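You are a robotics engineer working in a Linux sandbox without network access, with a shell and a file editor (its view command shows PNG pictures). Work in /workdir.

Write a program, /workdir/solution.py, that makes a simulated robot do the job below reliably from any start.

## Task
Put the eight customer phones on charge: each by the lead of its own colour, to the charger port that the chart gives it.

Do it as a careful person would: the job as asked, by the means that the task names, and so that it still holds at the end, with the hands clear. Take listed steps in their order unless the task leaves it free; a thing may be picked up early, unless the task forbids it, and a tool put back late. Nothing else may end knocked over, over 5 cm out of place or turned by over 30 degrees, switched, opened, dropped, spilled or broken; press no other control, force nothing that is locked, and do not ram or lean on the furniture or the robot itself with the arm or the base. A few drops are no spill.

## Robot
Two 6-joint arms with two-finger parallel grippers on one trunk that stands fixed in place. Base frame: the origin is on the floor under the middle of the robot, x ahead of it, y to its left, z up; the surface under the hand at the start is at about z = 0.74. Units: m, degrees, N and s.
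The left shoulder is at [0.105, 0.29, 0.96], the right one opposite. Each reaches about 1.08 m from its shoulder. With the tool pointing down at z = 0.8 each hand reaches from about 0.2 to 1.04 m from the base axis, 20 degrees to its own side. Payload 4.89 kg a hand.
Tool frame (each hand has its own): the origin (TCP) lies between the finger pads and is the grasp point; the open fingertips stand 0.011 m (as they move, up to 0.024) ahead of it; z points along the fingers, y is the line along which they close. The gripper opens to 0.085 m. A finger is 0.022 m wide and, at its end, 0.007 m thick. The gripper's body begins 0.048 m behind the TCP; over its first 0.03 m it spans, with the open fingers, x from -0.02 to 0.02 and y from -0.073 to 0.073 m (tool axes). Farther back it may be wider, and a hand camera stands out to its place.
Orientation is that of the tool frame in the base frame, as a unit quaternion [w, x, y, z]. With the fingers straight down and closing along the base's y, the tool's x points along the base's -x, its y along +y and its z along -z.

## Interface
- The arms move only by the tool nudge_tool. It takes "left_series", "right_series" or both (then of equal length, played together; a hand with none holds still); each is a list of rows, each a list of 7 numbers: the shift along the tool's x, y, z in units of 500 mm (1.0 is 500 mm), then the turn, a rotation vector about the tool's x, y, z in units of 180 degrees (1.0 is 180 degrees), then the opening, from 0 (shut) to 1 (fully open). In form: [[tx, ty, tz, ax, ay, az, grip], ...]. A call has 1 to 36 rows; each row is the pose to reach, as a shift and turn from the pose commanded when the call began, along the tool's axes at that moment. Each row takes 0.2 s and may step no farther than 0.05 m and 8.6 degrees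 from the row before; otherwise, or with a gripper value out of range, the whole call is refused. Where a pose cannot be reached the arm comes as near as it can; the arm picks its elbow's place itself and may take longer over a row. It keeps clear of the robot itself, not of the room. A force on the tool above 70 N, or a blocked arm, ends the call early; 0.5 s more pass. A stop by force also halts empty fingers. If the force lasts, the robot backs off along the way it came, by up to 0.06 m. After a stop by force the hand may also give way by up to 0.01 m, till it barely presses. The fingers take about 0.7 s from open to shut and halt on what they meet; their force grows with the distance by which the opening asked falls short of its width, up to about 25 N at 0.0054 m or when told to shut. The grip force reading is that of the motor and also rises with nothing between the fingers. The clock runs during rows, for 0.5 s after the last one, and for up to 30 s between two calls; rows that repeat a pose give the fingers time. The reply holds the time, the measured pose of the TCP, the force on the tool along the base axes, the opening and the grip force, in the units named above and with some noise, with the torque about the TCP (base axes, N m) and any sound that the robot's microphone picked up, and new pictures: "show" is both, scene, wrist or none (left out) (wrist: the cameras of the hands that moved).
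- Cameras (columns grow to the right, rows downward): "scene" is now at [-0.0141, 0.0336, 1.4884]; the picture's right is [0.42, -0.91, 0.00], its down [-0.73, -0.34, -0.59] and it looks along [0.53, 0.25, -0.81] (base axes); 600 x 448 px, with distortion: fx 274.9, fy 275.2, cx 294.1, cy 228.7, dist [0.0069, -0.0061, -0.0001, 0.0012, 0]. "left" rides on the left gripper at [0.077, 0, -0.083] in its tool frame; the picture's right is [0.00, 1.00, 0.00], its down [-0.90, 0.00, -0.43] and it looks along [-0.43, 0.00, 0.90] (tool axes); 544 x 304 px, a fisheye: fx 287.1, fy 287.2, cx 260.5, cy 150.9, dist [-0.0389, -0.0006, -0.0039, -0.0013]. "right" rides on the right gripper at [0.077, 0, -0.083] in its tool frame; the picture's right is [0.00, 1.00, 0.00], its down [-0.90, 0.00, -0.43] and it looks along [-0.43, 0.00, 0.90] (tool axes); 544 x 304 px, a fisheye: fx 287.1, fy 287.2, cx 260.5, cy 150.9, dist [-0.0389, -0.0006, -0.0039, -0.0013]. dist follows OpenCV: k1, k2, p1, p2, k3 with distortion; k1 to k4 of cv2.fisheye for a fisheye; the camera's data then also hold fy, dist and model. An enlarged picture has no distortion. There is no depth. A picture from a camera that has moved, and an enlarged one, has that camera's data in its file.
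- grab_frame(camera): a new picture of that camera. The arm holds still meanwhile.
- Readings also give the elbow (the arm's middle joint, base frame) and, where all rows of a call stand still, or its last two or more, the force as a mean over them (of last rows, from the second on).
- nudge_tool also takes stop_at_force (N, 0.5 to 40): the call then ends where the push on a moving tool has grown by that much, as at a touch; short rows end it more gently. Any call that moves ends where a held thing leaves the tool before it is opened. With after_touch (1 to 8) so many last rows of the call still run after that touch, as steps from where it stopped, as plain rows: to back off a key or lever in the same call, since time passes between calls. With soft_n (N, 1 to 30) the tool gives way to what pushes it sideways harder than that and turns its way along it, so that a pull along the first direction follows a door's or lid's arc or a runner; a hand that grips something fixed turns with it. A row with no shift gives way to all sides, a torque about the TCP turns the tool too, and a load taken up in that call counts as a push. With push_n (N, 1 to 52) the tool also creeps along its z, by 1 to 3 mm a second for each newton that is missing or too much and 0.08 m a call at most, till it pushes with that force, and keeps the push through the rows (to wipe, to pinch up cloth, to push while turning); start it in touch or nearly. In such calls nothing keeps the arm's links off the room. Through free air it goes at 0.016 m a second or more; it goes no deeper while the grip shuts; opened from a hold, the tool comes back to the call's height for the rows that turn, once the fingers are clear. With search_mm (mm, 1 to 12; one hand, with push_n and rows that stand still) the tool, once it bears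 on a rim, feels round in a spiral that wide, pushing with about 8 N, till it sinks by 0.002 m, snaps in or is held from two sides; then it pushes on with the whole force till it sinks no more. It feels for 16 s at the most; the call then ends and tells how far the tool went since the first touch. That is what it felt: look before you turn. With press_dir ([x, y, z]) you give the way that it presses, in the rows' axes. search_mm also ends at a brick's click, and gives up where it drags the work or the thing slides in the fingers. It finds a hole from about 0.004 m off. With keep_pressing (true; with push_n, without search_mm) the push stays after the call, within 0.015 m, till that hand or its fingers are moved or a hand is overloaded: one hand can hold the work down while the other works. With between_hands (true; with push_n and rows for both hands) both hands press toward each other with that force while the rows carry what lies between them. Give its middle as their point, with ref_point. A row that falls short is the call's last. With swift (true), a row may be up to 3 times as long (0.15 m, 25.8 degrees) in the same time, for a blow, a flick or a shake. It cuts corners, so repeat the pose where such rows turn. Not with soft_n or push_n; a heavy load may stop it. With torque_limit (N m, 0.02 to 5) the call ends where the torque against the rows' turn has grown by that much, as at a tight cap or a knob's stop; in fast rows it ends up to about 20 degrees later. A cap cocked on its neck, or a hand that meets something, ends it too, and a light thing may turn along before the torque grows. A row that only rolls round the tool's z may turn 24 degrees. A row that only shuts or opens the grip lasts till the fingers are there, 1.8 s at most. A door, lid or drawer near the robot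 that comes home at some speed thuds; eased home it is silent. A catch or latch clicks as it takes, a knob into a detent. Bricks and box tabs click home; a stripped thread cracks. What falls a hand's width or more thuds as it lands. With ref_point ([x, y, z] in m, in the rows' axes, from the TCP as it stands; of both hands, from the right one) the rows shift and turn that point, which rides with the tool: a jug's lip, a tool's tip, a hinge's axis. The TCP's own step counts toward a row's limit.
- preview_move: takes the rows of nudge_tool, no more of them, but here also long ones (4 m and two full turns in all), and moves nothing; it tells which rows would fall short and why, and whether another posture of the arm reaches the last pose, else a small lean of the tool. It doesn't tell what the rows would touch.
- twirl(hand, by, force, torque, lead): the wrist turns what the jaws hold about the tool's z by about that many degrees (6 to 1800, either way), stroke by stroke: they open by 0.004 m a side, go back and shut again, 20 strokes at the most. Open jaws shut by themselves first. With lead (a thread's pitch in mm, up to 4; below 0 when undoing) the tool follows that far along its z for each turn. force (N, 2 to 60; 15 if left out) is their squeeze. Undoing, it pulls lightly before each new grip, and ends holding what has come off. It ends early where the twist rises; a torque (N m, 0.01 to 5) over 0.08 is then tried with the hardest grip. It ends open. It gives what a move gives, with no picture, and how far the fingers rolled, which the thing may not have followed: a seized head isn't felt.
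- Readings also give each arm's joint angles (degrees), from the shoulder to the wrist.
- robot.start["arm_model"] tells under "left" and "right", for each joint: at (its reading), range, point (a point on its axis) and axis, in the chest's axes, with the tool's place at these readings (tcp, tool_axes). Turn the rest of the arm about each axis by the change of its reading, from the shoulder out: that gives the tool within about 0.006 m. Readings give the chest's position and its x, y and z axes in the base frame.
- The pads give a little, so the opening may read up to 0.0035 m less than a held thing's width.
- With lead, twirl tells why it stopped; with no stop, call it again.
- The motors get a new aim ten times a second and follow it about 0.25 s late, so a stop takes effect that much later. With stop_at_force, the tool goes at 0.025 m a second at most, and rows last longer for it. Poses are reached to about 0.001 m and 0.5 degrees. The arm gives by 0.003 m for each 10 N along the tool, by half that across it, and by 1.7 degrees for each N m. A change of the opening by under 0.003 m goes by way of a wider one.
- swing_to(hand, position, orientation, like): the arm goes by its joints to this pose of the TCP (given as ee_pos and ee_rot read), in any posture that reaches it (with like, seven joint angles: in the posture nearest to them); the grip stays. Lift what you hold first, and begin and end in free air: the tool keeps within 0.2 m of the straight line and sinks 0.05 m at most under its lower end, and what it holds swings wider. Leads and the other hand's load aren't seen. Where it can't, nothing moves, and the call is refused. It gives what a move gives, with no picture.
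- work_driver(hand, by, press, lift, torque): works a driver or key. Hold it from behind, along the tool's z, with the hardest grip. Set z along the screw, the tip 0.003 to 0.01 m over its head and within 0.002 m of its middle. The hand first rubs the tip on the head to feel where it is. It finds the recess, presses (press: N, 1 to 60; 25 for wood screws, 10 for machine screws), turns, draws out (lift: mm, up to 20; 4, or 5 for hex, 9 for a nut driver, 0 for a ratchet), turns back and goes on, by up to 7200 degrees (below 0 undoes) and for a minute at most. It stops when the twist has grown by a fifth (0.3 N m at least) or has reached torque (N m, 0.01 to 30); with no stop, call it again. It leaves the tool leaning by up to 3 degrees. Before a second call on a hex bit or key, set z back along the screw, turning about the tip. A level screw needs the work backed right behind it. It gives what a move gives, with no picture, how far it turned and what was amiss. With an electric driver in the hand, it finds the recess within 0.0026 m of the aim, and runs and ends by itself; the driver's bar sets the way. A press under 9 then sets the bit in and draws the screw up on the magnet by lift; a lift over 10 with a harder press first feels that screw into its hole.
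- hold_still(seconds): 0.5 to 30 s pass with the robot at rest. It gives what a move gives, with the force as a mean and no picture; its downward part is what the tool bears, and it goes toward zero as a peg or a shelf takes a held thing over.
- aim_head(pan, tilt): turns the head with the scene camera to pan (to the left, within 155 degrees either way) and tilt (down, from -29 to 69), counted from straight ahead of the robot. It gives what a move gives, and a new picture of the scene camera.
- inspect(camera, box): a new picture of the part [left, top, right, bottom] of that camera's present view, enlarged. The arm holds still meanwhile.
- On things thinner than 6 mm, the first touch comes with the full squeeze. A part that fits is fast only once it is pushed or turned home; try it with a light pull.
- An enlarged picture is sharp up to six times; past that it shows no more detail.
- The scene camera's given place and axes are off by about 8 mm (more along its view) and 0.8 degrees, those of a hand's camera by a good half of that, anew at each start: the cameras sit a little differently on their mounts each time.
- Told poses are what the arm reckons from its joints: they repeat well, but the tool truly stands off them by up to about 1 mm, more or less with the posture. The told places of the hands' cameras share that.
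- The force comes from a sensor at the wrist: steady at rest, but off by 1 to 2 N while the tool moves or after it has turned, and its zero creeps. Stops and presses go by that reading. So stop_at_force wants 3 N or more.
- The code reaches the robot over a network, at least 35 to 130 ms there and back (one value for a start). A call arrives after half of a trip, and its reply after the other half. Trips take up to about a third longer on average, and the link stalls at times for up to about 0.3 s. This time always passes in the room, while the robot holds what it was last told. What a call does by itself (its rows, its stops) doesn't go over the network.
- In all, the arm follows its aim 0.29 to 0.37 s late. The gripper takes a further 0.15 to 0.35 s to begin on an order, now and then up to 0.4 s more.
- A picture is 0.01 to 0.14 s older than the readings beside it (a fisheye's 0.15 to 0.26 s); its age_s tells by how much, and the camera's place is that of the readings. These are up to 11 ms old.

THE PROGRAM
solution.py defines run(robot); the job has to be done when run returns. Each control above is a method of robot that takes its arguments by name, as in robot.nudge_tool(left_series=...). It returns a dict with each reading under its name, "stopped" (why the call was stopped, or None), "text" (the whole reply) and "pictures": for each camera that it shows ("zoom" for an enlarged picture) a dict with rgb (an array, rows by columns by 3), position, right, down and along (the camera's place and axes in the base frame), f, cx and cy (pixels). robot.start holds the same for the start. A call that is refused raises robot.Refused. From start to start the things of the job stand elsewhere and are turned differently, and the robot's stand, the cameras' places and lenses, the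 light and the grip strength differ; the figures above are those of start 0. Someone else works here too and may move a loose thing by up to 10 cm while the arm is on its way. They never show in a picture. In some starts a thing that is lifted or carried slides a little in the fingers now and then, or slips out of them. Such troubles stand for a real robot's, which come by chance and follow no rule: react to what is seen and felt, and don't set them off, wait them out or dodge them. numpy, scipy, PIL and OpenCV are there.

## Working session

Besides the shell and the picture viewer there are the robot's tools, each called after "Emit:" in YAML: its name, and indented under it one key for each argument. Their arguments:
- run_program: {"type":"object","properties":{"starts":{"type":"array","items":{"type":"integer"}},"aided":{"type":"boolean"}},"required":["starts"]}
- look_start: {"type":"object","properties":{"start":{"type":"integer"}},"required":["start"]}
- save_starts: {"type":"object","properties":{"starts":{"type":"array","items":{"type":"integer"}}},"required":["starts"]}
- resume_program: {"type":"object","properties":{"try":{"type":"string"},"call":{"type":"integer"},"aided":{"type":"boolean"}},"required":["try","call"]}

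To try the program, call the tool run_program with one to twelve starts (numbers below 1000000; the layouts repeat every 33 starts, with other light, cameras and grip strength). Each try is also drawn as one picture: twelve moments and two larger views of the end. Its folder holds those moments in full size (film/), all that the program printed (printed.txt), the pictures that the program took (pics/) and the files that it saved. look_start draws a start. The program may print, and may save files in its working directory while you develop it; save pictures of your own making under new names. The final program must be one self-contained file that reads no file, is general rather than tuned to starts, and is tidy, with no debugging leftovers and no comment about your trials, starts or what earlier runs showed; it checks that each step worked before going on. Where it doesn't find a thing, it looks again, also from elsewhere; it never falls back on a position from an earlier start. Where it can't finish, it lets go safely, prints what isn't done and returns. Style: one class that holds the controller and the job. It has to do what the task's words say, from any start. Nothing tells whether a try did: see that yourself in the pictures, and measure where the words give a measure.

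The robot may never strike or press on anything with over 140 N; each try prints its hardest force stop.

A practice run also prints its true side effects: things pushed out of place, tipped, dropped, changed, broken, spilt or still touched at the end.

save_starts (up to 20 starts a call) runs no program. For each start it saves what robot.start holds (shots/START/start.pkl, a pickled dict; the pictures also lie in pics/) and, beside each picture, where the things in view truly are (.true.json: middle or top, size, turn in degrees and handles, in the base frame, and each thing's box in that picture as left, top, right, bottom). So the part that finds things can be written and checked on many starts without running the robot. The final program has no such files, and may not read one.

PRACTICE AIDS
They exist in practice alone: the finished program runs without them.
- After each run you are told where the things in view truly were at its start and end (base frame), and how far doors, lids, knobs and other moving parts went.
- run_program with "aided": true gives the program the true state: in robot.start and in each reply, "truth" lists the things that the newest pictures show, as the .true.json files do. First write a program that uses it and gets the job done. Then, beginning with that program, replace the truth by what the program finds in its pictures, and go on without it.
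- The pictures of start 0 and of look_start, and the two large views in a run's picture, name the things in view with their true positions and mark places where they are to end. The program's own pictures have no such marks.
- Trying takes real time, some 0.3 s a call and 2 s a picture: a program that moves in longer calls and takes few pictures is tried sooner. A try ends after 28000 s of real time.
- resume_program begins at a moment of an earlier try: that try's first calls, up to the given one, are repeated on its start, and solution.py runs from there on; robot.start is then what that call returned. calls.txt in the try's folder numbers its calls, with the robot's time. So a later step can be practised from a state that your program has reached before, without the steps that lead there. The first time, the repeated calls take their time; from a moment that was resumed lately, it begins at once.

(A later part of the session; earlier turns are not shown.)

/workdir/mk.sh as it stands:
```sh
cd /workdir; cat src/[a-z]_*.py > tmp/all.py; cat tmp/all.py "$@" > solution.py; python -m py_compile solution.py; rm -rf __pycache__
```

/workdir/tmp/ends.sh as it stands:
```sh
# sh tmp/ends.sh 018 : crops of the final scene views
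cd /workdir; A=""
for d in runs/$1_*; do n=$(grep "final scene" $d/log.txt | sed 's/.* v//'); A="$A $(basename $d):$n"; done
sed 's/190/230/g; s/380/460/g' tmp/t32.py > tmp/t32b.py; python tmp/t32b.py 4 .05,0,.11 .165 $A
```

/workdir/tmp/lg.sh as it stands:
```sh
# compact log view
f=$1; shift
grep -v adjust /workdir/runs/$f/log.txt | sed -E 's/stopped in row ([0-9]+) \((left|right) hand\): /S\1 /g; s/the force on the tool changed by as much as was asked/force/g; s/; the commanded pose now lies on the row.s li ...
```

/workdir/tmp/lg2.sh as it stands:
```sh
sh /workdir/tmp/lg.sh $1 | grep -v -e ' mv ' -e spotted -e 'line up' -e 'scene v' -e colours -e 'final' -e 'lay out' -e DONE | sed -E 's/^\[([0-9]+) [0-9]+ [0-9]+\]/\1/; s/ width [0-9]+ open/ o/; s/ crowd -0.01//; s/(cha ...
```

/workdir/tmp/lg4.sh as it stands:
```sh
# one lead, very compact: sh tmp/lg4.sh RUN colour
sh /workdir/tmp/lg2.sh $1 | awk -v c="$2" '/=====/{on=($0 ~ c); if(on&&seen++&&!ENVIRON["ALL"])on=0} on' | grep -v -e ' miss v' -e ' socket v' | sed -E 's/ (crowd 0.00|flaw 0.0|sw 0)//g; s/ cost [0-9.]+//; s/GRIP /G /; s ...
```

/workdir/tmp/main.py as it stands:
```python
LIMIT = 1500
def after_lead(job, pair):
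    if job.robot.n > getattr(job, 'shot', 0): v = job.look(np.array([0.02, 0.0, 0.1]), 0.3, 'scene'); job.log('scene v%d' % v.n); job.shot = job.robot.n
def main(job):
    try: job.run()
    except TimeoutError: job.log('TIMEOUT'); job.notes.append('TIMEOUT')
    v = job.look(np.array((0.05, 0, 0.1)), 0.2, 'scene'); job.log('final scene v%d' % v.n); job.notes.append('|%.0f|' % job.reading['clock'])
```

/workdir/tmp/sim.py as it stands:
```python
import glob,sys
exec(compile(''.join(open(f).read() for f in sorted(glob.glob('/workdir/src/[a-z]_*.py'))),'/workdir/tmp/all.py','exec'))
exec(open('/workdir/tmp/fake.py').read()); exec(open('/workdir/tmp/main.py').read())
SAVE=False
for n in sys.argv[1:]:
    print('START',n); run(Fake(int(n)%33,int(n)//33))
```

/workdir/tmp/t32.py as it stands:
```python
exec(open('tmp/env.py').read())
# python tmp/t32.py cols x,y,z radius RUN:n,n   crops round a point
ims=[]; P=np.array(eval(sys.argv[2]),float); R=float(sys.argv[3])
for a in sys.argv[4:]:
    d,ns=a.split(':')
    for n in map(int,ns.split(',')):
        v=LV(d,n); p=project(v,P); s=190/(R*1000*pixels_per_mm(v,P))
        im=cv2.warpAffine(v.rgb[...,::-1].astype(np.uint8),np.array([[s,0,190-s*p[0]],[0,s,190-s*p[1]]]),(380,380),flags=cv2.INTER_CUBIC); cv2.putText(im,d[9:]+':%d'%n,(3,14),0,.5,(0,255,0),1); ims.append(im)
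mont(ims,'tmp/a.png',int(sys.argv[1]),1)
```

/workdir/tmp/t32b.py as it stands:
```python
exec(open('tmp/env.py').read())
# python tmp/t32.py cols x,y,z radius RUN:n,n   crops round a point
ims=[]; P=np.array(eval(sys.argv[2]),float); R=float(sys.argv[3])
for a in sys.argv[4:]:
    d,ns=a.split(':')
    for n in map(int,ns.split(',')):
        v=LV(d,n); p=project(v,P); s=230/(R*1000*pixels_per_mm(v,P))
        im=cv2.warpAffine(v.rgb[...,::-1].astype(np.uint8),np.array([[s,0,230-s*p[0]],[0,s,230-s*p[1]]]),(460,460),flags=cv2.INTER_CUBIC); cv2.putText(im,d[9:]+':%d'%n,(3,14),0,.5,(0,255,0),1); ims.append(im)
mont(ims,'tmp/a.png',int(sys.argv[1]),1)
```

```bash
cd /workdir; sed -i "s/^SAVE=False/SAVE=False\nspot_fingertip=lambda v,tip:project(Record(f=v.f,centre=v.centre,frame=HAND_CAMERA@JOB.robot.r.mount[JOB.hand]),tip)/" tmp/sim.py; timeout 500 python tmp/sim.py 8 > tmp/o.txt; tail -1 tmp/o.txt | cut -c1-300; sh mk.sh tmp/main.py; rm -r tmp/src_v10; cp -r src tmp/src_v10
```

```text
[757 1501 91] END seated 0 pics 163 real 91 T:it_has_shifted_in T:it_has_shifted_in T:it_has_shifted_in T:it_has_shifted_in T:it_has_shifted_in T:it_has_shifted_in T:it_has_shifted_in T:it_has_shifted_in T:it_has_shifted_in T:it_has_shifted_in T:it_has_shifted_in T:it_has_shifted_in T:it_has_shifted
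```

```bash
cd /workdir; grep -e calibrated -e 'hold v' tmp/o.txt | head -6 | cut -c1-150;  grep -e 'hold v' tmp/o8.txt | head -4 | cut -c1-150; sed -n 54,70p tmp/fake.py | cut -c1-200
```

```text
[20 26 3] calibrated right (678.0 304.0 740.0 | 0.0 0.0 -0.1) (2.7 2.9 4.2 | 0.2 -0.0 0.2)
[38 52 3] calibrated left (678.0 304.0 740.0 | 0.0 0.0 -0.1) (-4.0 -4.1 -1.1 | -0.5 -0.0 -0.2)
[68 112 6] hold v32 (-0.0 0.0 -0.0 | 0.0 0.0 -0.0) 0.32 0.38 n21
[85 147 8] hold v35 (0.0 0.0 0.0 | -0.0 -0.0 0.0) 0.33 0.39 n21
[102 182 10] hold v38 (0.0 0.0 0.0 | -0.0 -0.0 0.0) 0.34 0.38 n21
[119 217 12] hold v41 (-0.0 0.0 -0.0 | -0.0 0.0 0.0) 0.35 0.39 n21
[56 103 7] hold v20 (-0.0 0.0 0.0 | -0.0 -0.0 -0.0) 0.32 0.39 n21
[87 148 11] hold v27 (0.0 0.0 0.0 | 0.0 -0.0 0.0) 0.61 0.62 n21
[117 202 15] hold v33 (0.0 -0.0 0.0 | 0.0 0.0 -0.0) 0.32 0.32 n21
[134 229 16] hold v37 (-0.0 0.0 0.0 | 0.0 0.0 -0.0) 0.61 0.61 n21
        def fill(P,col):
            if into(v.frame,P)[:,2].min()>.02: cv2.fillConvexPoly(im,cv2.convexHull(((project(v,P)*3+1)*16).astype(np.int32)),col,8,4)
        for k,P in s.P.items():
            if k in s.seated: continue
            sh=s.shape(*k)
            for part in [*plug_parts(sh)[:2],np.vstack([ring(x,.0036,.0036,.0018) for x in (-.02,-.1)])]: fill(out_of(P,part),COLOURS[k[0]].rgb)
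        for p,c in zip(ICONS,s.chart): fill(box_corners(box_at(p,.005,.01,.015,.015)),COLOURS[c].rgb)
        for p,c in zip(SLOTS,COLOURS.values()): fill(box_corners(box_at(p,c.half,.005,0,c.height)),c.rgb)
        fill(box_corners(CHARGER),(50,50,50))
        for p in LAMPS: fill(p+ring(0,.0028,.0028,.0014)[:,::-1],(90,255,120))
        for k in s.seated:
            for part in plug_parts(s.shape(*k))[:2]: fill(out_of(s.P[k],part),[.8*c for c in COLOURS[k[0]].rgb])
        return dict(stopped=None,text='',pictures=dict(zoom=dict(rgb=cv2.GaussianBlur(cv2.resize(im,(544,544),interpolation=cv2.INTER_AREA),(0,0),.8),position=told[:3,3],right=told[:3,0],down=told[:3,
```

```bash
cd /workdir; sed -i "s/^SAVE=False/SAVE=False\n_fp=fit_plug\nfit_plug=lambda vs,sh,g,*a:(FITS.append(1),(g,1.0))[1] if vs[0].pads else _fp(vs,sh,g,*a)/" tmp/sim.py; timeout 500 python tmp/sim.py 8 > tmp/o.txt; tail -1 tmp/o.txt | cut -c1-300; sed -i 's/LIMIT = 1500/LIMIT = 1800/' tmp/main.py; sh mk.sh tmp/main.py
```

```text
[429 740 56] END seated 16 pics 122 real 56 lay:reph lay:grph lay:orph lay:piph |740|
```

Emit:
run_program:
  starts: [270,272,268,246,283,285,286,287,288,289,291,292]

```text
start 270: the program ran to its end; ended at 985 s after 528 calls; force stops 0; side effects: none; picture: runs/023_start270/film.png
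truly, at the start (base frame, m): red lead middle [0.84, 0.556, 0.743]; red charger plug middle [0.869, 0.464, 0.745], turned 31.0 degrees; red phone plug middle [0.905, 0.474, 0.744], turned 131.0 degrees; blue lead middle [0.863, 0.452, 0.742]; blue charger plug middle [0.851, 0.352, 0.744], turned 4.0 degrees; yellow lead middle [0.752, 0.52, 0.742]; yellow charger plug middle [0.757, 0.419, 0.744], turned 14.0 degrees; yellow phone plug middle [0.794, 0.426, 0.745], turned -29.0 degrees; green lead middle [0.484, 0.493, 0.742]; green charger plug middle [0.5, 0.393, 0.744], turned 20.0 degrees; green phone plug middle [0.535, 0.406, 0.744], turned 113.0 degrees; white lead middle [0.56, -0.016, 0.742]; white charger plug middle [0.497, 0.063, 0.744], turned 28.0 degrees; white phone plug middle [0.53, 0.08, 0.744], turned 110.0 degrees; orange lead middle [0.672, -0.077, 0.742]; orange charger plug middle [0.638, 0.018, 0.744], turned 8.0 degrees
truly, at the end (base frame, m): red lead middle [0.721, 0.365, 0.875]; red charger plug middle [0.628, 0.329, 0.814], turned -90.0 degrees; red phone plug middle [0.738, 0.373, 0.893], turned 92.0 degrees; blue lead middle [0.693, 0.381, 0.873]; blue charger plug middle [0.628, 0.359, 0.814], turned -90.0 degrees; blue phone plug middle [0.738, 0.339, 0.897], turned 91.0 degrees; yellow lead middle [0.698, 0.323, 0.882]; yellow charger plug middle [0.628, 0.269, 0.814], turned -89.0 degrees; yellow phone plug middle [0.738, 0.304, 0.873], turned 45.0 degrees; green lead middle [0.656, 0.282, 0.884]; green charger plug middle [0.628, 0.299, 0.814], turned -88.0 degrees; green phone plug middle [0.738, 0.271, 0.893], turned 91.0 degrees; white lead middle [0.677, 0.216, 0.865]; white charger plug middle [0.628, 0.179, 0.814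], turned 88.0 degrees; white phone plug middle [0.738, 0.237, 0.897], turned -90.0 degrees; orange lead middle [0.703, 0.247, 0.883]
All eight phones are on charge.
END seated 16 pics 140 real 1496 lay:blph lay:orph lay:puph lay:puph lay:puph lay:puph lay:puph lay:puph lay:puph |985|

start 272: the program ran to its end; ended at 934 s after 489 calls; force stops 0; side effects: none; picture: runs/023_start272/film.png
truly, at the start (base frame, m): red lead middle [0.898, 0.594, 0.742]; red charger plug middle [0.895, 0.493, 0.744], turned 9.0 degrees; red phone plug middle [0.932, 0.499, 0.744], turned 101.0 degrees; blue lead middle [0.837, 0.483, 0.742]; yellow lead middle [0.758, 0.61, 0.742]; yellow charger plug middle [0.702, 0.526, 0.744], turned -23.0 degrees; yellow phone plug middle [0.737, 0.51, 0.745], turned -65.0 degrees; green lead middle [0.575, 0.535, 0.742]; green charger plug middle [0.553, 0.436, 0.744], turned -1.0 degrees; green phone plug middle [0.591, 0.435, 0.744], turned 92.0 degrees; white lead middle [0.572, 0.116, 0.742]; white charger plug middle [0.549, 0.214, 0.744], turned 3.0 degrees; white phone plug middle [0.587, 0.215, 0.744], turned 85.0 degrees; orange lead middle [0.722, 0.017, 0.743]; orange charger plug middle [0.709, 0.117, 0.744], turned -2.0 degrees; orange phone plug middle [0.746, 0.116, 0.745], turned -6.0 degrees
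truly, at the end (base frame, m): red lead middle [0.75, 0.428, 0.879]; red charger plug middle [0.678, 0.379, 0.814], turned -90.0 degrees; red phone plug middle [0.788, 0.423, 0.893], turned 90.0 degrees; blue lead middle [0.74, 0.433, 0.879]; blue charger plug middle [0.678, 0.409, 0.814], turned -90.0 degrees; blue phone plug middle [0.788, 0.389, 0.897], turned 94.0 degrees; yellow lead middle [0.735, 0.375, 0.878]; yellow charger plug middle [0.679, 0.319, 0.814], turned -90.0 degrees; yellow phone plug middle [0.788, 0.355, 0.873], turned 41.0 degrees; green lead middle [0.726, 0.326, 0.87]; green charger plug middle [0.678, 0.349, 0.814], turned -89.0 degrees; green phone plug middle [0.788, 0.321, 0.893], turned -86.0 degrees; white lead middle [0.732, 0.258, 0.866]; white charger plug middle [0.678, 0.228, 0.814], turned 89.0 degrees; white phone plug middle [0.788, 0.29, 0.898], turned 90.0 degrees; orange lead middle [0.756, 0.265, 0.87]
The white lead: it has shifted in the fingers.
The white lead: its plug did not go into the socket.
All eight phones are on charge.
END seated 16 pics 134 real 1578 lay:blph MISS:whph T:it_has_shifted_in lay:whph MISS:whph MISS:whph MISS:whph T:its_plug_did_not lay:whph |934|

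start 268: the program ran to its end; ended at 825 s after 432 calls; force stops 0; side effects: none; picture: runs/023_start268/film.png
truly, at the start (base frame, m): red lead middle [0.714, 0.609, 0.742]; red charger plug middle [0.72, 0.508, 0.744], turned 15.0 degrees; red phone plug middle [0.757, 0.518, 0.744], turned 111.0 degrees; blue lead middle [0.681, 0.52, 0.742]; blue phone plug middle [0.747, 0.441, 0.744], turned 149.0 degrees; yellow lead middle [0.575, 0.641, 0.742]; yellow charger plug middle [0.541, 0.563, 0.744], turned -29.0 degrees; yellow phone plug middle [0.573, 0.543, 0.745], turned -48.0 degrees; green lead middle [0.454, 0.626, 0.742]; green charger plug middle [0.424, 0.53, 0.744], turned -7.0 degrees; green phone plug middle [0.461, 0.526, 0.744], turned 86.0 degrees; white lead middle [0.441, -0.025, 0.742]; white charger plug middle [0.46, 0.074, 0.744], turned -22.0 degrees; white phone plug middle [0.495, 0.06, 0.744], turned 25.0 degrees; orange lead middle [0.504, 0.119, 0.742]; orange charger plug middle [0.434, 0.194, 0.744], turned 20.0 degrees
truly, at the end (base frame, m): red lead middle [0.598, 0.433, 0.866]; red charger plug middle [0.528, 0.379, 0.814], turned -90.0 degrees; red phone plug middle [0.638, 0.423, 0.893], turned 92.0 degrees; blue lead middle [0.585, 0.399, 0.878]; blue charger plug middle [0.528, 0.409, 0.814], turned 90.0 degrees; blue phone plug middle [0.638, 0.389, 0.897], turned -88.0 degrees; yellow lead middle [0.578, 0.328, 0.851]; yellow charger plug middle [0.528, 0.319, 0.814], turned -91.0 degrees; yellow phone plug middle [0.638, 0.355, 0.873], turned -55.0 degrees; green lead middle [0.561, 0.349, 0.878]; green charger plug middle [0.528, 0.349, 0.814], turned -90.0 degrees; green phone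 plug middle [0.638, 0.321, 0.893], turned 92.0 degrees; white lead middle [0.577, 0.254, 0.862]; white charger plug middle [0.529, 0.228, 0.814], turned 91.0 degrees; white phone plug middle [0.638, 0.287, 0.897], turned -91.0 degrees; orange lead middle [0.57, 0.25, 0.859]
The blue lead: it has shifted in the fingers.
All eight phones are on charge.
END seated 16 pics 121 real 1315 T:it_has_shifted_in lay:blph |825|

start 246: the program ran to its end; ended at 905 s after 456 calls; force stops 0; side effects: none; picture: runs/023_start246/film.png
truly, at the start (base frame, m): red lead middle [0.778, 0.583, 0.742]; red charger plug middle [0.727, 0.497, 0.745], turned -20.0 degrees; red phone plug middle [0.762, 0.484, 0.744], turned 80.0 degrees; blue lead middle [0.685, 0.48, 0.743]; blue charger plug middle [0.73, 0.424, 0.744], turned 1.0 degrees; blue phone plug middle [0.768, 0.425, 0.744], turned 142.0 degrees; yellow lead middle [0.601, 0.518, 0.742]; yellow charger plug middle [0.635, 0.423, 0.744], turned 30.0 degrees; yellow phone plug middle [0.669, 0.441, 0.745], turned -57.0 degrees; green lead middle [0.453, 0.541, 0.742]; green charger plug middle [0.448, 0.44, 0.744], turned 9.0 degrees; green phone plug middle [0.486, 0.446, 0.744], turned 102.0 degrees; white lead middle [0.433, -0.006, 0.742]; white charger plug middle [0.402, 0.09, 0.744], turned 7.0 degrees; white phone plug middle [0.439, 0.095, 0.744], turned 89.0 degrees; orange lead middle [0.546, -0.065, 0.743]
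truly, at the end (base frame, m): red lead middle [0.603, 0.377, 0.879]; red charger plug middle [0.528, 0.33, 0.814], turned -90.0 degrees; red phone plug middle [0.638, 0.373, 0.893], turned 93.0 degrees; blue lead middle [0.567, 0.373, 0.885]; blue charger plug middle [0.528, 0.359, 0.814], turned -89.0 degrees; blue phone plug middle [0.639, 0.339, 0.897], turned 91.0 degrees; yellow lead middle [0.583, 0.277, 0.87]; yellow charger plug middle [0.529, 0.27, 0.815], turned 89.0 degrees; yellow phone plug middle [0.638, 0.305, 0.873], turned -92.0 degrees; green lead middle [0.601, 0.318, 0.889]; green charger plug middle [0.528, 0.299, 0.813], turned -89.0 degrees; green phone plug middle [0.638, 0.271, 0.893], turned 85.0 degrees; white lead middle [0.579, 0.21, 0.863]; white charger plug middle [0.528, 0.179, 0.814], turned 91.0 degrees; white phone plug middle [0.638, 0.237, 0.897], turned -93.0 degrees; orange lead middle [0.576, 0.199, 0.861]
All eight phones are on charge.
END seated 16 pics 125 real 1404 lay:blph lay:grph lay:orph |905|

start 283: the program ran to its end; ended at 942 s after 451 calls; force stops 0; side effects: none; picture: runs/023_start283/film.png
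truly, at the start (base frame, m): red lead middle [0.87, 0.503, 0.742]; red charger plug middle [0.837, 0.407, 0.744], turned -8.0 degrees; red phone plug middle [0.875, 0.402, 0.744], turned 84.0 degrees; blue lead middle [0.74, 0.552, 0.742]; blue charger plug middle [0.709, 0.469, 0.744], turned -4.0 degrees; blue phone plug middle [0.747, 0.467, 0.744], turned 125.0 degrees; yellow lead middle [0.681, 0.475, 0.742]; yellow charger plug middle [0.698, 0.39, 0.744], turned -4.0 degrees; yellow phone plug middle [0.736, 0.387, 0.745], turned 179.0 degrees; green lead middle [0.547, 0.373, 0.742]; green charger plug middle [0.523, 0.275, 0.744], turned -3.0 degrees; green phone plug middle [0.561, 0.273, 0.744], turned 91.0 degrees; white lead middle [0.501, 0.041, 0.742]; white charger plug middle [0.479, 0.14, 0.744], turned 2.0 degrees; white phone plug middle [0.517, 0.141, 0.744], turned 83.0 degrees; orange lead middle [0.656, -0.083, 0.742]
truly, at the end (base frame, m): red lead middle [0.712, 0.25, 0.894]; red charger plug middle [0.629, 0.278, 0.815], turned -90.0 degrees; red phone plug middle [0.738, 0.322, 0.893], turned 89.0 degrees; blue lead middle [0.665, 0.313, 0.875]; blue charger plug middle [0.629, 0.309, 0.814], turned -91.0 degrees; blue phone plug middle [0.738, 0.289, 0.897], turned 90.0 degrees; yellow lead middle [0.683, 0.186, 0.862]; yellow charger plug middle [0.628, 0.219, 0.814], turned -90.0 degrees; yellow phone plug middle [0.738, 0.255, 0.873], turned 11.0 degrees; green lead middle [0.674, 0.228, 0.875]; green charger plug middle [0.628, 0.249, 0.814], turned -91.0 degrees; green phone plug middle [0.738, 0.221, 0.893], turned -88.0 degrees; white lead middle [0.673, 0.145, 0.869]; white charger plug middle [0.628, 0.128, 0.814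], turned 90.0 degrees; white phone plug middle [0.738, 0.185, 0.897], turned -92.0 degrees; orange lead middle [0.678, 0.138, 0.861]
The red lead: it has shifted in the fingers.
The yellow lead: it has shifted in the fingers.
The purple lead: the fingers did not get down beside it.
All eight phones are on charge.
END seated 16 pics 122 real 1488 T:it_has_shifted_in lay:reph T:it_has_shifted_in lay:yeph lay:puph T:the_fingers_did_not |942|

start 285: the program ran to its end; ended at 783 s after 401 calls; force stops 0; side effects: none; picture: runs/023_start285/film.png
truly, at the start (base frame, m): red lead middle [0.798, 0.646, 0.742]; red charger plug middle [0.721, 0.581, 0.744], turned -39.0 degrees; red phone plug middle [0.751, 0.557, 0.744], turned 105.0 degrees; blue lead middle [0.691, 0.569, 0.742]; blue charger plug middle [0.724, 0.502, 0.744], turned -6.0 degrees; blue phone plug middle [0.762, 0.498, 0.744], turned 156.0 degrees; yellow lead middle [0.57, 0.667, 0.742]; yellow charger plug middle [0.53, 0.574, 0.744], turned -12.0 degrees; yellow phone plug middle [0.567, 0.564, 0.745], turned -55.0 degrees; green lead middle [0.405, 0.631, 0.742]; green charger plug middle [0.398, 0.53, 0.744], turned 7.0 degrees; green phone plug middle [0.436, 0.535, 0.744], turned 100.0 degrees; white lead middle [0.406, 0.112, 0.742]; white charger plug middle [0.452, 0.202, 0.744], turned -38.0 degrees; white phone plug middle [0.481, 0.179, 0.744], turned 44.0 degrees; orange lead middle [0.662, 0.075, 0.743]
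truly, at the end (base frame, m): red lead middle [0.599, 0.484, 0.863]; red charger plug middle [0.528, 0.43, 0.814], turned -91.0 degrees; red phone plug middle [0.639, 0.473, 0.893], turned 91.0 degrees; blue lead middle [0.604, 0.49, 0.865]; blue charger plug middle [0.528, 0.459, 0.813], turned -90.0 degrees; blue phone plug middle [0.638, 0.439, 0.898], turned 91.0 degrees; yellow lead middle [0.622, 0.397, 0.878]; yellow charger plug middle [0.528, 0.37, 0.814], turned -90.0 degrees; yellow phone plug middle [0.638, 0.404, 0.873], turned 175.0 degrees; green lead middle [0.547, 0.395, 0.897]; green charger plug middle [0.529, 0.399, 0.814], turned -90.0 degrees; green phone plug middle [0.638, 0.371, 0.893], turned 92.0 degrees; white lead middle [0.596, 0.278, 0.88]; white charger plug middle [0.528, 0.279, 0.814], turned 90.0 degrees; white phone plug middle [0.638, 0.337, 0.898], turned 92.0 degrees; orange lead middle [0.604, 0.301, 0.865]
All eight phones are on charge.
END seated 16 pics 113 real 1167 |783|

start 286: the program ran to its end; ended at 1047 s after 525 calls; force stops 0; side effects: none; picture: runs/023_start286/film.png
truly, at the start (base frame, m): red lead middle [0.807, 0.41, 0.746]; red charger plug middle [0.841, 0.318, 0.744], turned 29.0 degrees; red phone plug middle [0.874, 0.336, 0.744], turned -168.0 degrees; blue lead middle [0.851, 0.475, 0.742]; blue charger plug middle [0.785, 0.398, 0.744], turned -30.0 degrees; blue phone plug middle [0.819, 0.379, 0.744], turned 63.0 degrees; yellow lead middle [0.626, 0.48, 0.742]; yellow charger plug middle [0.607, 0.38, 0.744], turned 0.0 degrees; yellow phone plug middle [0.645, 0.379, 0.745], turned -43.0 degrees; green lead middle [0.553, 0.441, 0.742]; green charger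 plug middle [0.501, 0.355, 0.744], turned -20.0 degrees; green phone plug middle [0.537, 0.342, 0.744], turned 73.0 degrees; white lead middle [0.59, -0.14, 0.743]; white charger plug middle [0.559, -0.044, 0.744], turned 7.0 degrees; white phone plug middle [0.597, -0.04, 0.745], turned -83.0 degrees; orange lead middle [0.596, -0.019, 0.742]
truly, at the end (base frame, m): red lead middle [0.722, 0.316, 0.883]; red charger plug middle [0.629, 0.28, 0.814], turned -90.0 degrees; red phone plug middle [0.738, 0.323, 0.893], turned 90.0 degrees; blue lead middle [0.684, 0.264, 0.862]; blue charger plug middle [0.628, 0.309, 0.814], turned -90.0 degrees; blue phone plug middle [0.738, 0.289, 0.897], turned -92.0 degrees; yellow lead middle [0.664, 0.261, 0.87]; yellow charger plug middle [0.628, 0.219, 0.814], turned -89.0 degrees; yellow phone plug middle [0.738, 0.254, 0.873], turned -17.0 degrees; green lead middle [0.649, 0.247, 0.888]; green charger plug middle [0.628, 0.249, 0.814], turned -91.0 degrees; green phone plug middle [0.738, 0.221, 0.893], turned 92.0 degrees; white lead middle [0.715, 0.114, 0.9]; white charger plug middle [0.628, 0.128, 0.814], turned 90.0 degrees; white phone plug middle [0.738, 0.187, 0.897], turned -92.0 degrees; orange lead middle [0.674, 0.151, 0.861]
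The pink lead: it has shifted in the fingers.
All eight phones are on charge.
END seated 16 pics 146 real 1614 lay:reph lay:blph lay:whph CABLE:pich lay:pica lay:piph lay:piph T:it_has_shifted_in lay:piph |1047|

start 287: the program ran to its end; ended at 807 s after 418 calls; force stops 0; side effects: none; picture: runs/023_start287/film.png
truly, at the start (base frame, m): red lead middle [0.851, 0.593, 0.742]; red charger plug middle [0.855, 0.492, 0.744], turned 13.0 degrees; red phone plug middle [0.892, 0.501, 0.744], turned 105.0 degrees; blue lead middle [0.755, 0.694, 0.748]; blue charger plug middle [0.713, 0.612, 0.744], turned -12.0 degrees; blue phone plug middle [0.751, 0.604, 0.744], turned 138.0 degrees; yellow lead middle [0.765, 0.638, 0.742]; yellow charger plug middle [0.727, 0.544, 0.744], turned -11.0 degrees; yellow phone plug middle [0.764, 0.535, 0.745], turned -100.0 degrees; green lead middle [0.536, 0.553, 0.742]; green charger plug middle [0.466, 0.479, 0.744], turned -32.0 degrees; green phone plug middle [0.499, 0.459, 0.744], turned 61.0 degrees; white lead middle [0.619, 0.012, 0.743]; white charger plug middle [0.577, 0.102, 0.744], turned 16.0 degrees; white phone plug middle [0.604, 0.111, 0.745], turned -71.0 degrees; orange lead middle [0.651, 0.075, 0.742]
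truly, at the end (base frame, m): red lead middle [0.697, 0.484, 0.864]; red charger plug middle [0.628, 0.43, 0.814], turned -90.0 degrees; red phone plug middle [0.738, 0.473, 0.893], turned 86.0 degrees; blue lead middle [0.695, 0.416, 0.862]; blue charger plug middle [0.628, 0.459, 0.813], turned -89.0 degrees; blue phone plug middle [0.738, 0.439, 0.897], turned -90.0 degrees; yellow lead middle [0.699, 0.421, 0.878]; yellow charger plug middle [0.628, 0.37, 0.814], turned -89.0 degrees; yellow phone plug middle [0.737, 0.403, 0.873], turned -27.0 degrees; green lead middle [0.687, 0.378, 0.879]; green charger plug middle [0.628, 0.399, 0.813], turned -90.0 degrees; green phone plug middle [0.739, 0.37, 0.895], turned -88.0 degrees; white lead middle [0.679, 0.305, 0.856]; white charger plug middle [0.628, 0.279, 0.814], turned 89.0 degrees; white phone plug middle [0.738, 0.337, 0.897], turned -92.0 degrees; orange lead middle [0.704, 0.312, 0.873]
All eight phones are on charge.
END seated 16 pics 118 real 1255 UNPLUG:puch |806|

start 288: the program ran to its end; ended at 766 s after 393 calls; force stops 0; side effects: none; picture: runs/023_start288/film.png
truly, at the start (base frame, m): red lead middle [0.839, 0.372, 0.748]; red phone plug middle [0.878, 0.282, 0.744], turned 56.0 degrees; blue lead middle [0.856, 0.446, 0.742]; blue charger plug middle [0.822, 0.351, 0.744], turned -9.0 degrees; blue phone plug middle [0.859, 0.345, 0.744], turned 28.0 degrees; yellow lead middle [0.668, 0.529, 0.742]; yellow charger plug middle [0.64, 0.432, 0.744], turned -3.0 degrees; yellow phone plug middle [0.677, 0.429, 0.745], turned -135.0 degrees; green lead middle [0.51, 0.368, 0.742]; green charger plug middle [0.53, 0.269, 0.744], turned 23.0 degrees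; green phone plug middle [0.565, 0.284, 0.744], turned 116.0 degrees; white lead middle [0.618, -0.027, 0.742]; white charger plug middle [0.553, 0.05, 0.744], turned 29.0 degrees; white phone plug middle [0.586, 0.069, 0.744], turned 111.0 degrees; orange lead middle [0.702, -0.061, 0.742]; orange charger plug middle [0.648, 0.024, 0.744], turned 21.0 degrees
truly, at the end (base frame, m): red lead middle [0.721, 0.315, 0.881]; red charger plug middle [0.628, 0.279, 0.814], turned -89.0 degrees; red phone plug middle [0.738, 0.323, 0.893], turned 92.0 degrees; blue lead middle [0.706, 0.349, 0.893]; blue charger plug middle [0.627, 0.309, 0.814], turned -90.0 degrees; blue phone plug middle [0.738, 0.289, 0.897], turned -95.0 degrees; yellow lead middle [0.72, 0.198, 0.881]; yellow charger plug middle [0.628, 0.219, 0.814], turned -91.0 degrees; yellow phone plug middle [0.738, 0.255, 0.873], turned -31.0 degrees; green lead middle [0.678, 0.219, 0.867]; green charger plug middle [0.628, 0.249, 0.814], turned -88.0 degrees; green phone plug middle [0.738, 0.221, 0.893], turned -88.0 degrees; white lead middle [0.677, 0.158, 0.863]; white charger plug middle [0.628, 0.129, 0.814], turned 89.0 degrees; white phone plug middle [0.738, 0.188, 0.897], turned -92.0 degrees; orange lead middle [0.708, 0.18, 0.886]
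All eight phones are on charge.
END seated 16 pics 112 real 1146 lay:blph |766|

start 289: the program ran to its end; ended at 814 s after 421 calls; force stops 0; side effects: none; picture: runs/023_start289/film.png
truly, at the start (base frame, m): red lead middle [0.793, 0.502, 0.743]; red charger plug middle [0.725, 0.421, 0.745], turned -30.0 degrees; red phone plug middle [0.788, 0.4, 0.744], turned 9.0 degrees; blue lead middle [0.736, 0.439, 0.742]; blue charger plug middle [0.717, 0.337, 0.744], turned 1.0 degrees; blue phone plug middle [0.758, 0.343, 0.744], turned 131.0 degrees; yellow lead middle [0.407, 0.436, 0.744]; yellow charger plug middle [0.455, 0.348, 0.744], turned 37.0 degrees; yellow phone plug middle [0.485, 0.368, 0.745], turned -141.0 degrees; green lead middle [0.379, 0.446, 0.744]; green charger plug middle [0.339, 0.353, 0.745], turned -8.0 degrees; green phone plug middle [0.378, 0.344, 0.745], turned -102.0 degrees; white lead middle [0.334, 0.005, 0.742]; white charger plug middle [0.357, 0.103, 0.744], turned -24.0 degrees; white phone plug middle [0.392, 0.087, 0.744], turned 57.0 degrees; orange lead middle [0.676, -0.047, 0.76]
truly, at the end (base frame, m): red lead middle [0.619, 0.325, 0.884]; red charger plug middle [0.529, 0.28, 0.814], turned -90.0 degrees; red phone plug middle [0.638, 0.323, 0.893], turned 92.0 degrees; blue lead middle [0.61, 0.323, 0.885]; blue charger plug middle [0.528, 0.309, 0.814], turned -90.0 degrees; blue phone plug middle [0.638, 0.289, 0.897], turned -84.0 degrees; yellow lead middle [0.598, 0.272, 0.877]; yellow charger plug middle [0.529, 0.219, 0.814], turned -91.0 degrees; yellow phone plug middle [0.638, 0.255, 0.873], turned -108.0 degrees; green lead middle [0.555, 0.222, 0.882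]; green charger plug middle [0.528, 0.249, 0.814], turned -90.0 degrees; green phone plug middle [0.639, 0.221, 0.893], turned 92.0 degrees; white lead middle [0.588, 0.146, 0.874]; white charger plug middle [0.528, 0.129, 0.814], turned 91.0 degrees; white phone plug middle [0.638, 0.187, 0.897], turned -93.0 degrees; orange lead middle [0.578, 0.142, 0.871]
The blue lead: it has shifted in the fingers.
All eight phones are on charge.
END seated 16 pics 118 real 1282 T:it_has_shifted_in lay:blph lay:blph RIDER:grch |814|

start 291: the program ran to its end; ended at 910 s after 460 calls; force stops 0; side effects: none; picture: runs/023_start291/film.png
truly, at the start (base frame, m): red lead middle [0.82, 0.531, 0.743]; red charger plug middle [0.814, 0.43, 0.744], turned 6.0 degrees; red phone plug middle [0.846, 0.436, 0.744], turned 36.0 degrees; blue lead middle [0.781, 0.536, 0.743]; blue charger plug middle [0.735, 0.447, 0.744], turned -19.0 degrees; blue phone plug middle [0.764, 0.439, 0.744], turned -109.0 degrees; yellow lead middle [0.671, 0.541, 0.742]; yellow charger plug middle [0.631, 0.448, 0.744], turned -13.0 degrees; yellow phone plug middle [0.668, 0.439, 0.745], turned -55.0 degrees; green lead middle [0.482, 0.56, 0.742]; green charger plug middle [0.458, 0.462, 0.744], turned -3.0 degrees; green phone plug middle [0.496, 0.461, 0.744], turned 90.0 degrees; white lead middle [0.437, 0.054, 0.742]; white charger plug middle [0.399, 0.148, 0.744], turned 11.0 degrees; white phone plug middle [0.436, 0.155, 0.744], turned 93.0 degrees; orange lead middle [0.572, -0.05, 0.742]
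truly, at the end (base frame, m): red lead middle [0.673, 0.365, 0.875]; red charger plug middle [0.578, 0.329, 0.814], turned -90.0 degrees; red phone plug middle [0.688, 0.374, 0.893], turned 92.0 degrees; blue lead middle [0.64, 0.377, 0.872]; blue charger plug middle [0.578, 0.359, 0.814], turned 90.0 degrees; blue phone plug middle [0.688, 0.339, 0.897], turned -92.0 degrees; yellow lead middle [0.64, 0.324, 0.879]; yellow charger plug middle [0.578, 0.269, 0.814], turned -90.0 degrees; yellow phone plug middle [0.688, 0.305, 0.873], turned 78.0 degrees; green lead middle [0.63, 0.312, 0.887]; green charger plug middle [0.578, 0.299, 0.813], turned -91.0 degrees; green phone plug middle [0.688, 0.271, 0.893], turned -88.0 degrees; white lead middle [0.626, 0.203, 0.867]; white charger plug middle [0.578, 0.179, 0.814], turned 90.0 degrees; white phone plug middle [0.688, 0.237, 0.897], turned -93.0 degrees; orange lead middle [0.612, 0.238, 0.877]
The blue lead: the fingers did not close on it.
All eight phones are on charge.
END seated 16 pics 133 real 1411 T:the_fingers_did_not lay:puph lay:puph |910|

start 292: the program ran to its end; ended at 953 s after 469 calls; force stops 0; side effects: none; picture: runs/023_start292/film.png
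truly, at the start (base frame, m): red lead middle [0.877, 0.494, 0.742]; red charger plug middle [0.868, 0.394, 0.744], turned 6.0 degrees; red phone plug middle [0.906, 0.398, 0.744], turned 98.0 degrees; blue lead middle [0.839, 0.388, 0.745]; yellow lead middle [0.749, 0.492, 0.742]; yellow charger plug middle [0.732, 0.392, 0.744], turned 1.0 degrees; yellow phone plug middle [0.77, 0.392, 0.745], turned -41.0 degrees; green lead middle [0.544, 0.461, 0.742]; green charger plug middle [0.496, 0.372, 0.744], turned -18.0 degrees; green phone plug middle [0.532, 0.361, 0.744], turned 76.0 degrees; white lead middle [0.519, 0.011, 0.742]; white charger plug middle [0.454, 0.088, 0.744], turned 30.0 degrees; white phone plug middle [0.487, 0.106, 0.744], turned 112.0 degrees; orange lead middle [0.696, -0.125, 0.742]; orange charger plug middle [0.664, -0.029, 0.744], turned 8.0 degrees; orange phone plug middle [0.701, -0.023, 0.745], turned -11.0 degrees
truly, at the end (base frame, m): red lead middle [0.727, 0.311, 0.897]; red charger plug middle [0.629, 0.28, 0.814], turned -90.0 degrees; red phone plug middle [0.738, 0.323, 0.893], turned -92.0 degrees; blue lead middle [0.675, 0.299, 0.871]; blue charger plug middle [0.628, 0.309, 0.814], turned -92.0 degrees; blue phone plug middle [0.739, 0.288, 0.898], turned -89.0 degrees; yellow lead middle [0.722, 0.25, 0.879]; yellow charger plug middle [0.629, 0.22, 0.814], turned -90.0 degrees; yellow phone plug middle [0.738, 0.255, 0.873], turned -32.0 degrees; green lead middle [0.675, 0.22, 0.861]; green charger plug middle [0.628, 0.249, 0.813], turned -89.0 degrees; green phone plug middle [0.738, 0.221, 0.893], turned -89.0 degrees; white lead middle [0.679, 0.158, 0.861]; white charger plug middle [0.628, 0.128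, 0.814], turned 91.0 degrees; white phone plug middle [0.738, 0.187, 0.897], turned -92.0 degrees; orange lead middle [0.706, 0.167, 0.883]
The red lead: the fingers did not close on it.
All eight phones are on charge.
END seated 16 pics 129 real 1413 T:the_fingers_did_not lay:reph lay:grph lay:orph |952|
```

```bash
cd /workdir; for d in runs/023_*; do echo -n "${d#runs/023_start} "; grep -B1 'calibrated' $d/log.txt | grep adjust | sed -E 's/.*adjust (\[[^]]*\]) ([0-9.]+).*/\2/' | tr '\n' ' '; grep 'calibrated left' $d/log.txt | cut -d' ' -f6-8; done | tr '\n' ';'; echo; sh tmp/lg.sh 023_start272 | awk '/===== white/{on=1} /===== orange/{on=0} on' | grep -e hold -e PUSH -e socket -e GRIP -e measured -e miss | cut -c1-130; sh tmp/lg4.sh 023_start287 green;  sh tmp/lg4.sh 023_start287 purple; grep -B1 'TROUBLE.*shifted' runs/023_*/log.txt | grep hold | cut -c15-130
```

```text
246 0.07 0.07 (528.1 254.3 740.3;268 0.05 0.08 (528.2 303.9 740.4;270 0.08 0.08 (627.4 253.5 740.5;272 0.04 0.06 (678.9 303.4 740.6;283 0.09 0.09 (627.7 203.0 740.1;285 0.05 0.12 (529.0 353.9 740.6;286 0.12 0.06 (629.1 204.5 740.8;287 0.06 0.07 (627.9 355.5 739.9;288 0.14 0.04 (628.1 204.2 740.3;289 0.04 0.08 (528.9 204.5 739.9;291 0.09 0.09 (577.8 254.8 740.9;292 0.05 0.03 (628.2 204.1 740.7;
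[245 457 635] measured [71, 72] (-130.3 -79.0 3.9 | 94 0 -1) 0.90
[245 457 635] GRIP charger left direct 1 slope 42 side 1 width 17 open 31 crowd 0.00 flaw 0.6 skew -1 sw 0 cost 0.9
[252 473 658] hold v73 (0.4 0.0 0.4 | 1.1 -0.9 0.0) 0.95 0.95 n1
[255 481 671] PUSH True calls 3 (2.6 -0.4 -0.7 | -0.1 1.5 0.1)
[264 493 687] measured [75, 76] (-168.7 -98.4 5.1 | 178 0 -44) 0.94
[264 493 687] GRIP phone left direct 1 slope 50 side 1 width 11 open 25 crowd 0.00 flaw 0.3 skew -44 sw 0 cost 2.0
[270 505 706] hold v77 (0.2 -0.1 0.1 | -4.2 -1.0 -1.2) 0.80 0.82 n25
[277 525 752] PUSH False calls 7 (-19.3 1.1 -1.1 | 0.3 -0.2 0.5)
[278 525 753] miss v78
[281 531 767] socket v79 [1.2 0.7 0. ]
[282 531 770] hold v80 (-0.0 -0.0 0.0 | -0.0 0.0 0.0) 0.40 0.62 n25
[293 554 822] measured [82, 83] (-172.8 -140.6 5.9 | -92 -0 61) 0.98
[293 554 822] GRIP phone left direct 1 slope 35 side 1 width 11 open 25 crowd 0.00 flaw 3.2 skew 61 sw 0 cost 7.7
[299 566 847] hold v84 (0.0 -0.0 0.0 | -0.0 0.0 0.0) 0.66 0.72 n25
[306 587 904] PUSH False calls 7 (-20.9 -0.8 2.9 | 0.0 -0.1 -0.2)
[307 587 906] miss v85
[310 593 920] socket v86 [ 0.5 -0.9 0. ]
[311 593 921] hold v87 (0.0 -0.0 0.0 | -0.0 0.0 0.0) 0.46 0.65 n25
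[316 605 945] PUSH False calls 5 (-20.4 -0.9 0.4 | -0.1 -0.2 -0.7)
[317 605 947] miss v88
[320 610 961] socket v89 [ 0.8 -1. 0. ]
[321 610 962] hold v90 (0.0 -0.0 0.0 | -0.0 0.0 0.0) 0.42 0.73 n25
[326 622 984] PUSH False calls 5 (-20.2 -0.7 0.7 | 0.1 -0.1 -0.6)
[327 622 986] miss v91
[330 628 999] socket v92 [ 1.3 -1.3 0. ]
[330 628 999] TROUBLE RuntimeError: its plug did not go into the socket
[341 653 1043] measured [94, 95] (-167.2 -69.8 4.7 | -117 0 -43) 0.97
[341 653 1043] GRIP phone left direct 1 slope 50 side 1 width 11 open 25 crowd 0.00 flaw 0.7 skew -43 sw 0 cost 2.2
[347 665 1065] hold v96 (-0.3 0.3 -0.0 | -3.7 0.1 0.9) 0.82 0.82 n25
[349 670 1080] PUSH True calls 2 (-3.1 0.2 -0.6 | -0.1 0.1 0.2)
186 ===== green
190 m59 (-167 116 3.7 | -122 0 -0) .94 ; G d1 s58 x1 flaw .9 k-0
197 hv60 .93 ; T3(2.5) ; sv [-.19 .01] 61
209 m63 (-184 25 6.5 | 175 33 106) .95 ; G d1 s42 x1 k101
215 hv64 1.00 ; T3(-2.2)
295 ===== purple
299 m84 (100 -184 3.9 | 96 0 -1) .96 ; G d1 s42 x1 flaw .6 k-1
306 hv85 .95 ; T3(.4) ; sv [-.19 -.14] 86 ; sv [-.22 -.27] 87 ; sv [-.19 .] 88 ; sv [-.08 -.24] 89 ; sv [ .19 -.23] 90 ; s
324 UNPLUG
338 m93 (-246 -249 4.5 | -109 18 3) .95 ; G d1 s42 x1 k3
345 hv94 .95 ; T3(.3) ; sv [-.19 -.14] 95
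357 m97 (-151 -160 7.2 | -166 3 75) .94 ; G d1 s58 x1 k79
363 hv98 .98 ; T2(-1.3)
268/log.txt-[137 249 365] hold v48 (-0.5 -0.1 0.0 | 1.4 -3.0 0.1) 0.79 0.88 n25
272/log.txt-[282 531 770] hold v80 (-0.0 -0.0 0.0 | -0.0 0.0 0.0) 0.40 0.62 n25
283/log.txt-[87 158 216] hold v37 (0.1 0.1 0.4 | 2.5 -2.0 1.3) 0.86 0.88 n3
283/log.txt-[203 415 542] hold v62 (0.0 0.0 0.0 | -0.0 -0.0 -0.0) 0.48 0.49 n21
286/log.txt-[487 987 1489] hold v129 (1.1 0.1 -0.1 | 1.1 -0.3 0.1) 0.66 0.75 n25
289/log.txt-[139 255 357] hold v49 (0.4 -0.2 0.1 | 4.5 -0.8 -0.5) 0.77 0.98 n3
```

```bash
cd /workdir; sh tmp/ends.sh 023
```

```text
(no output)
```

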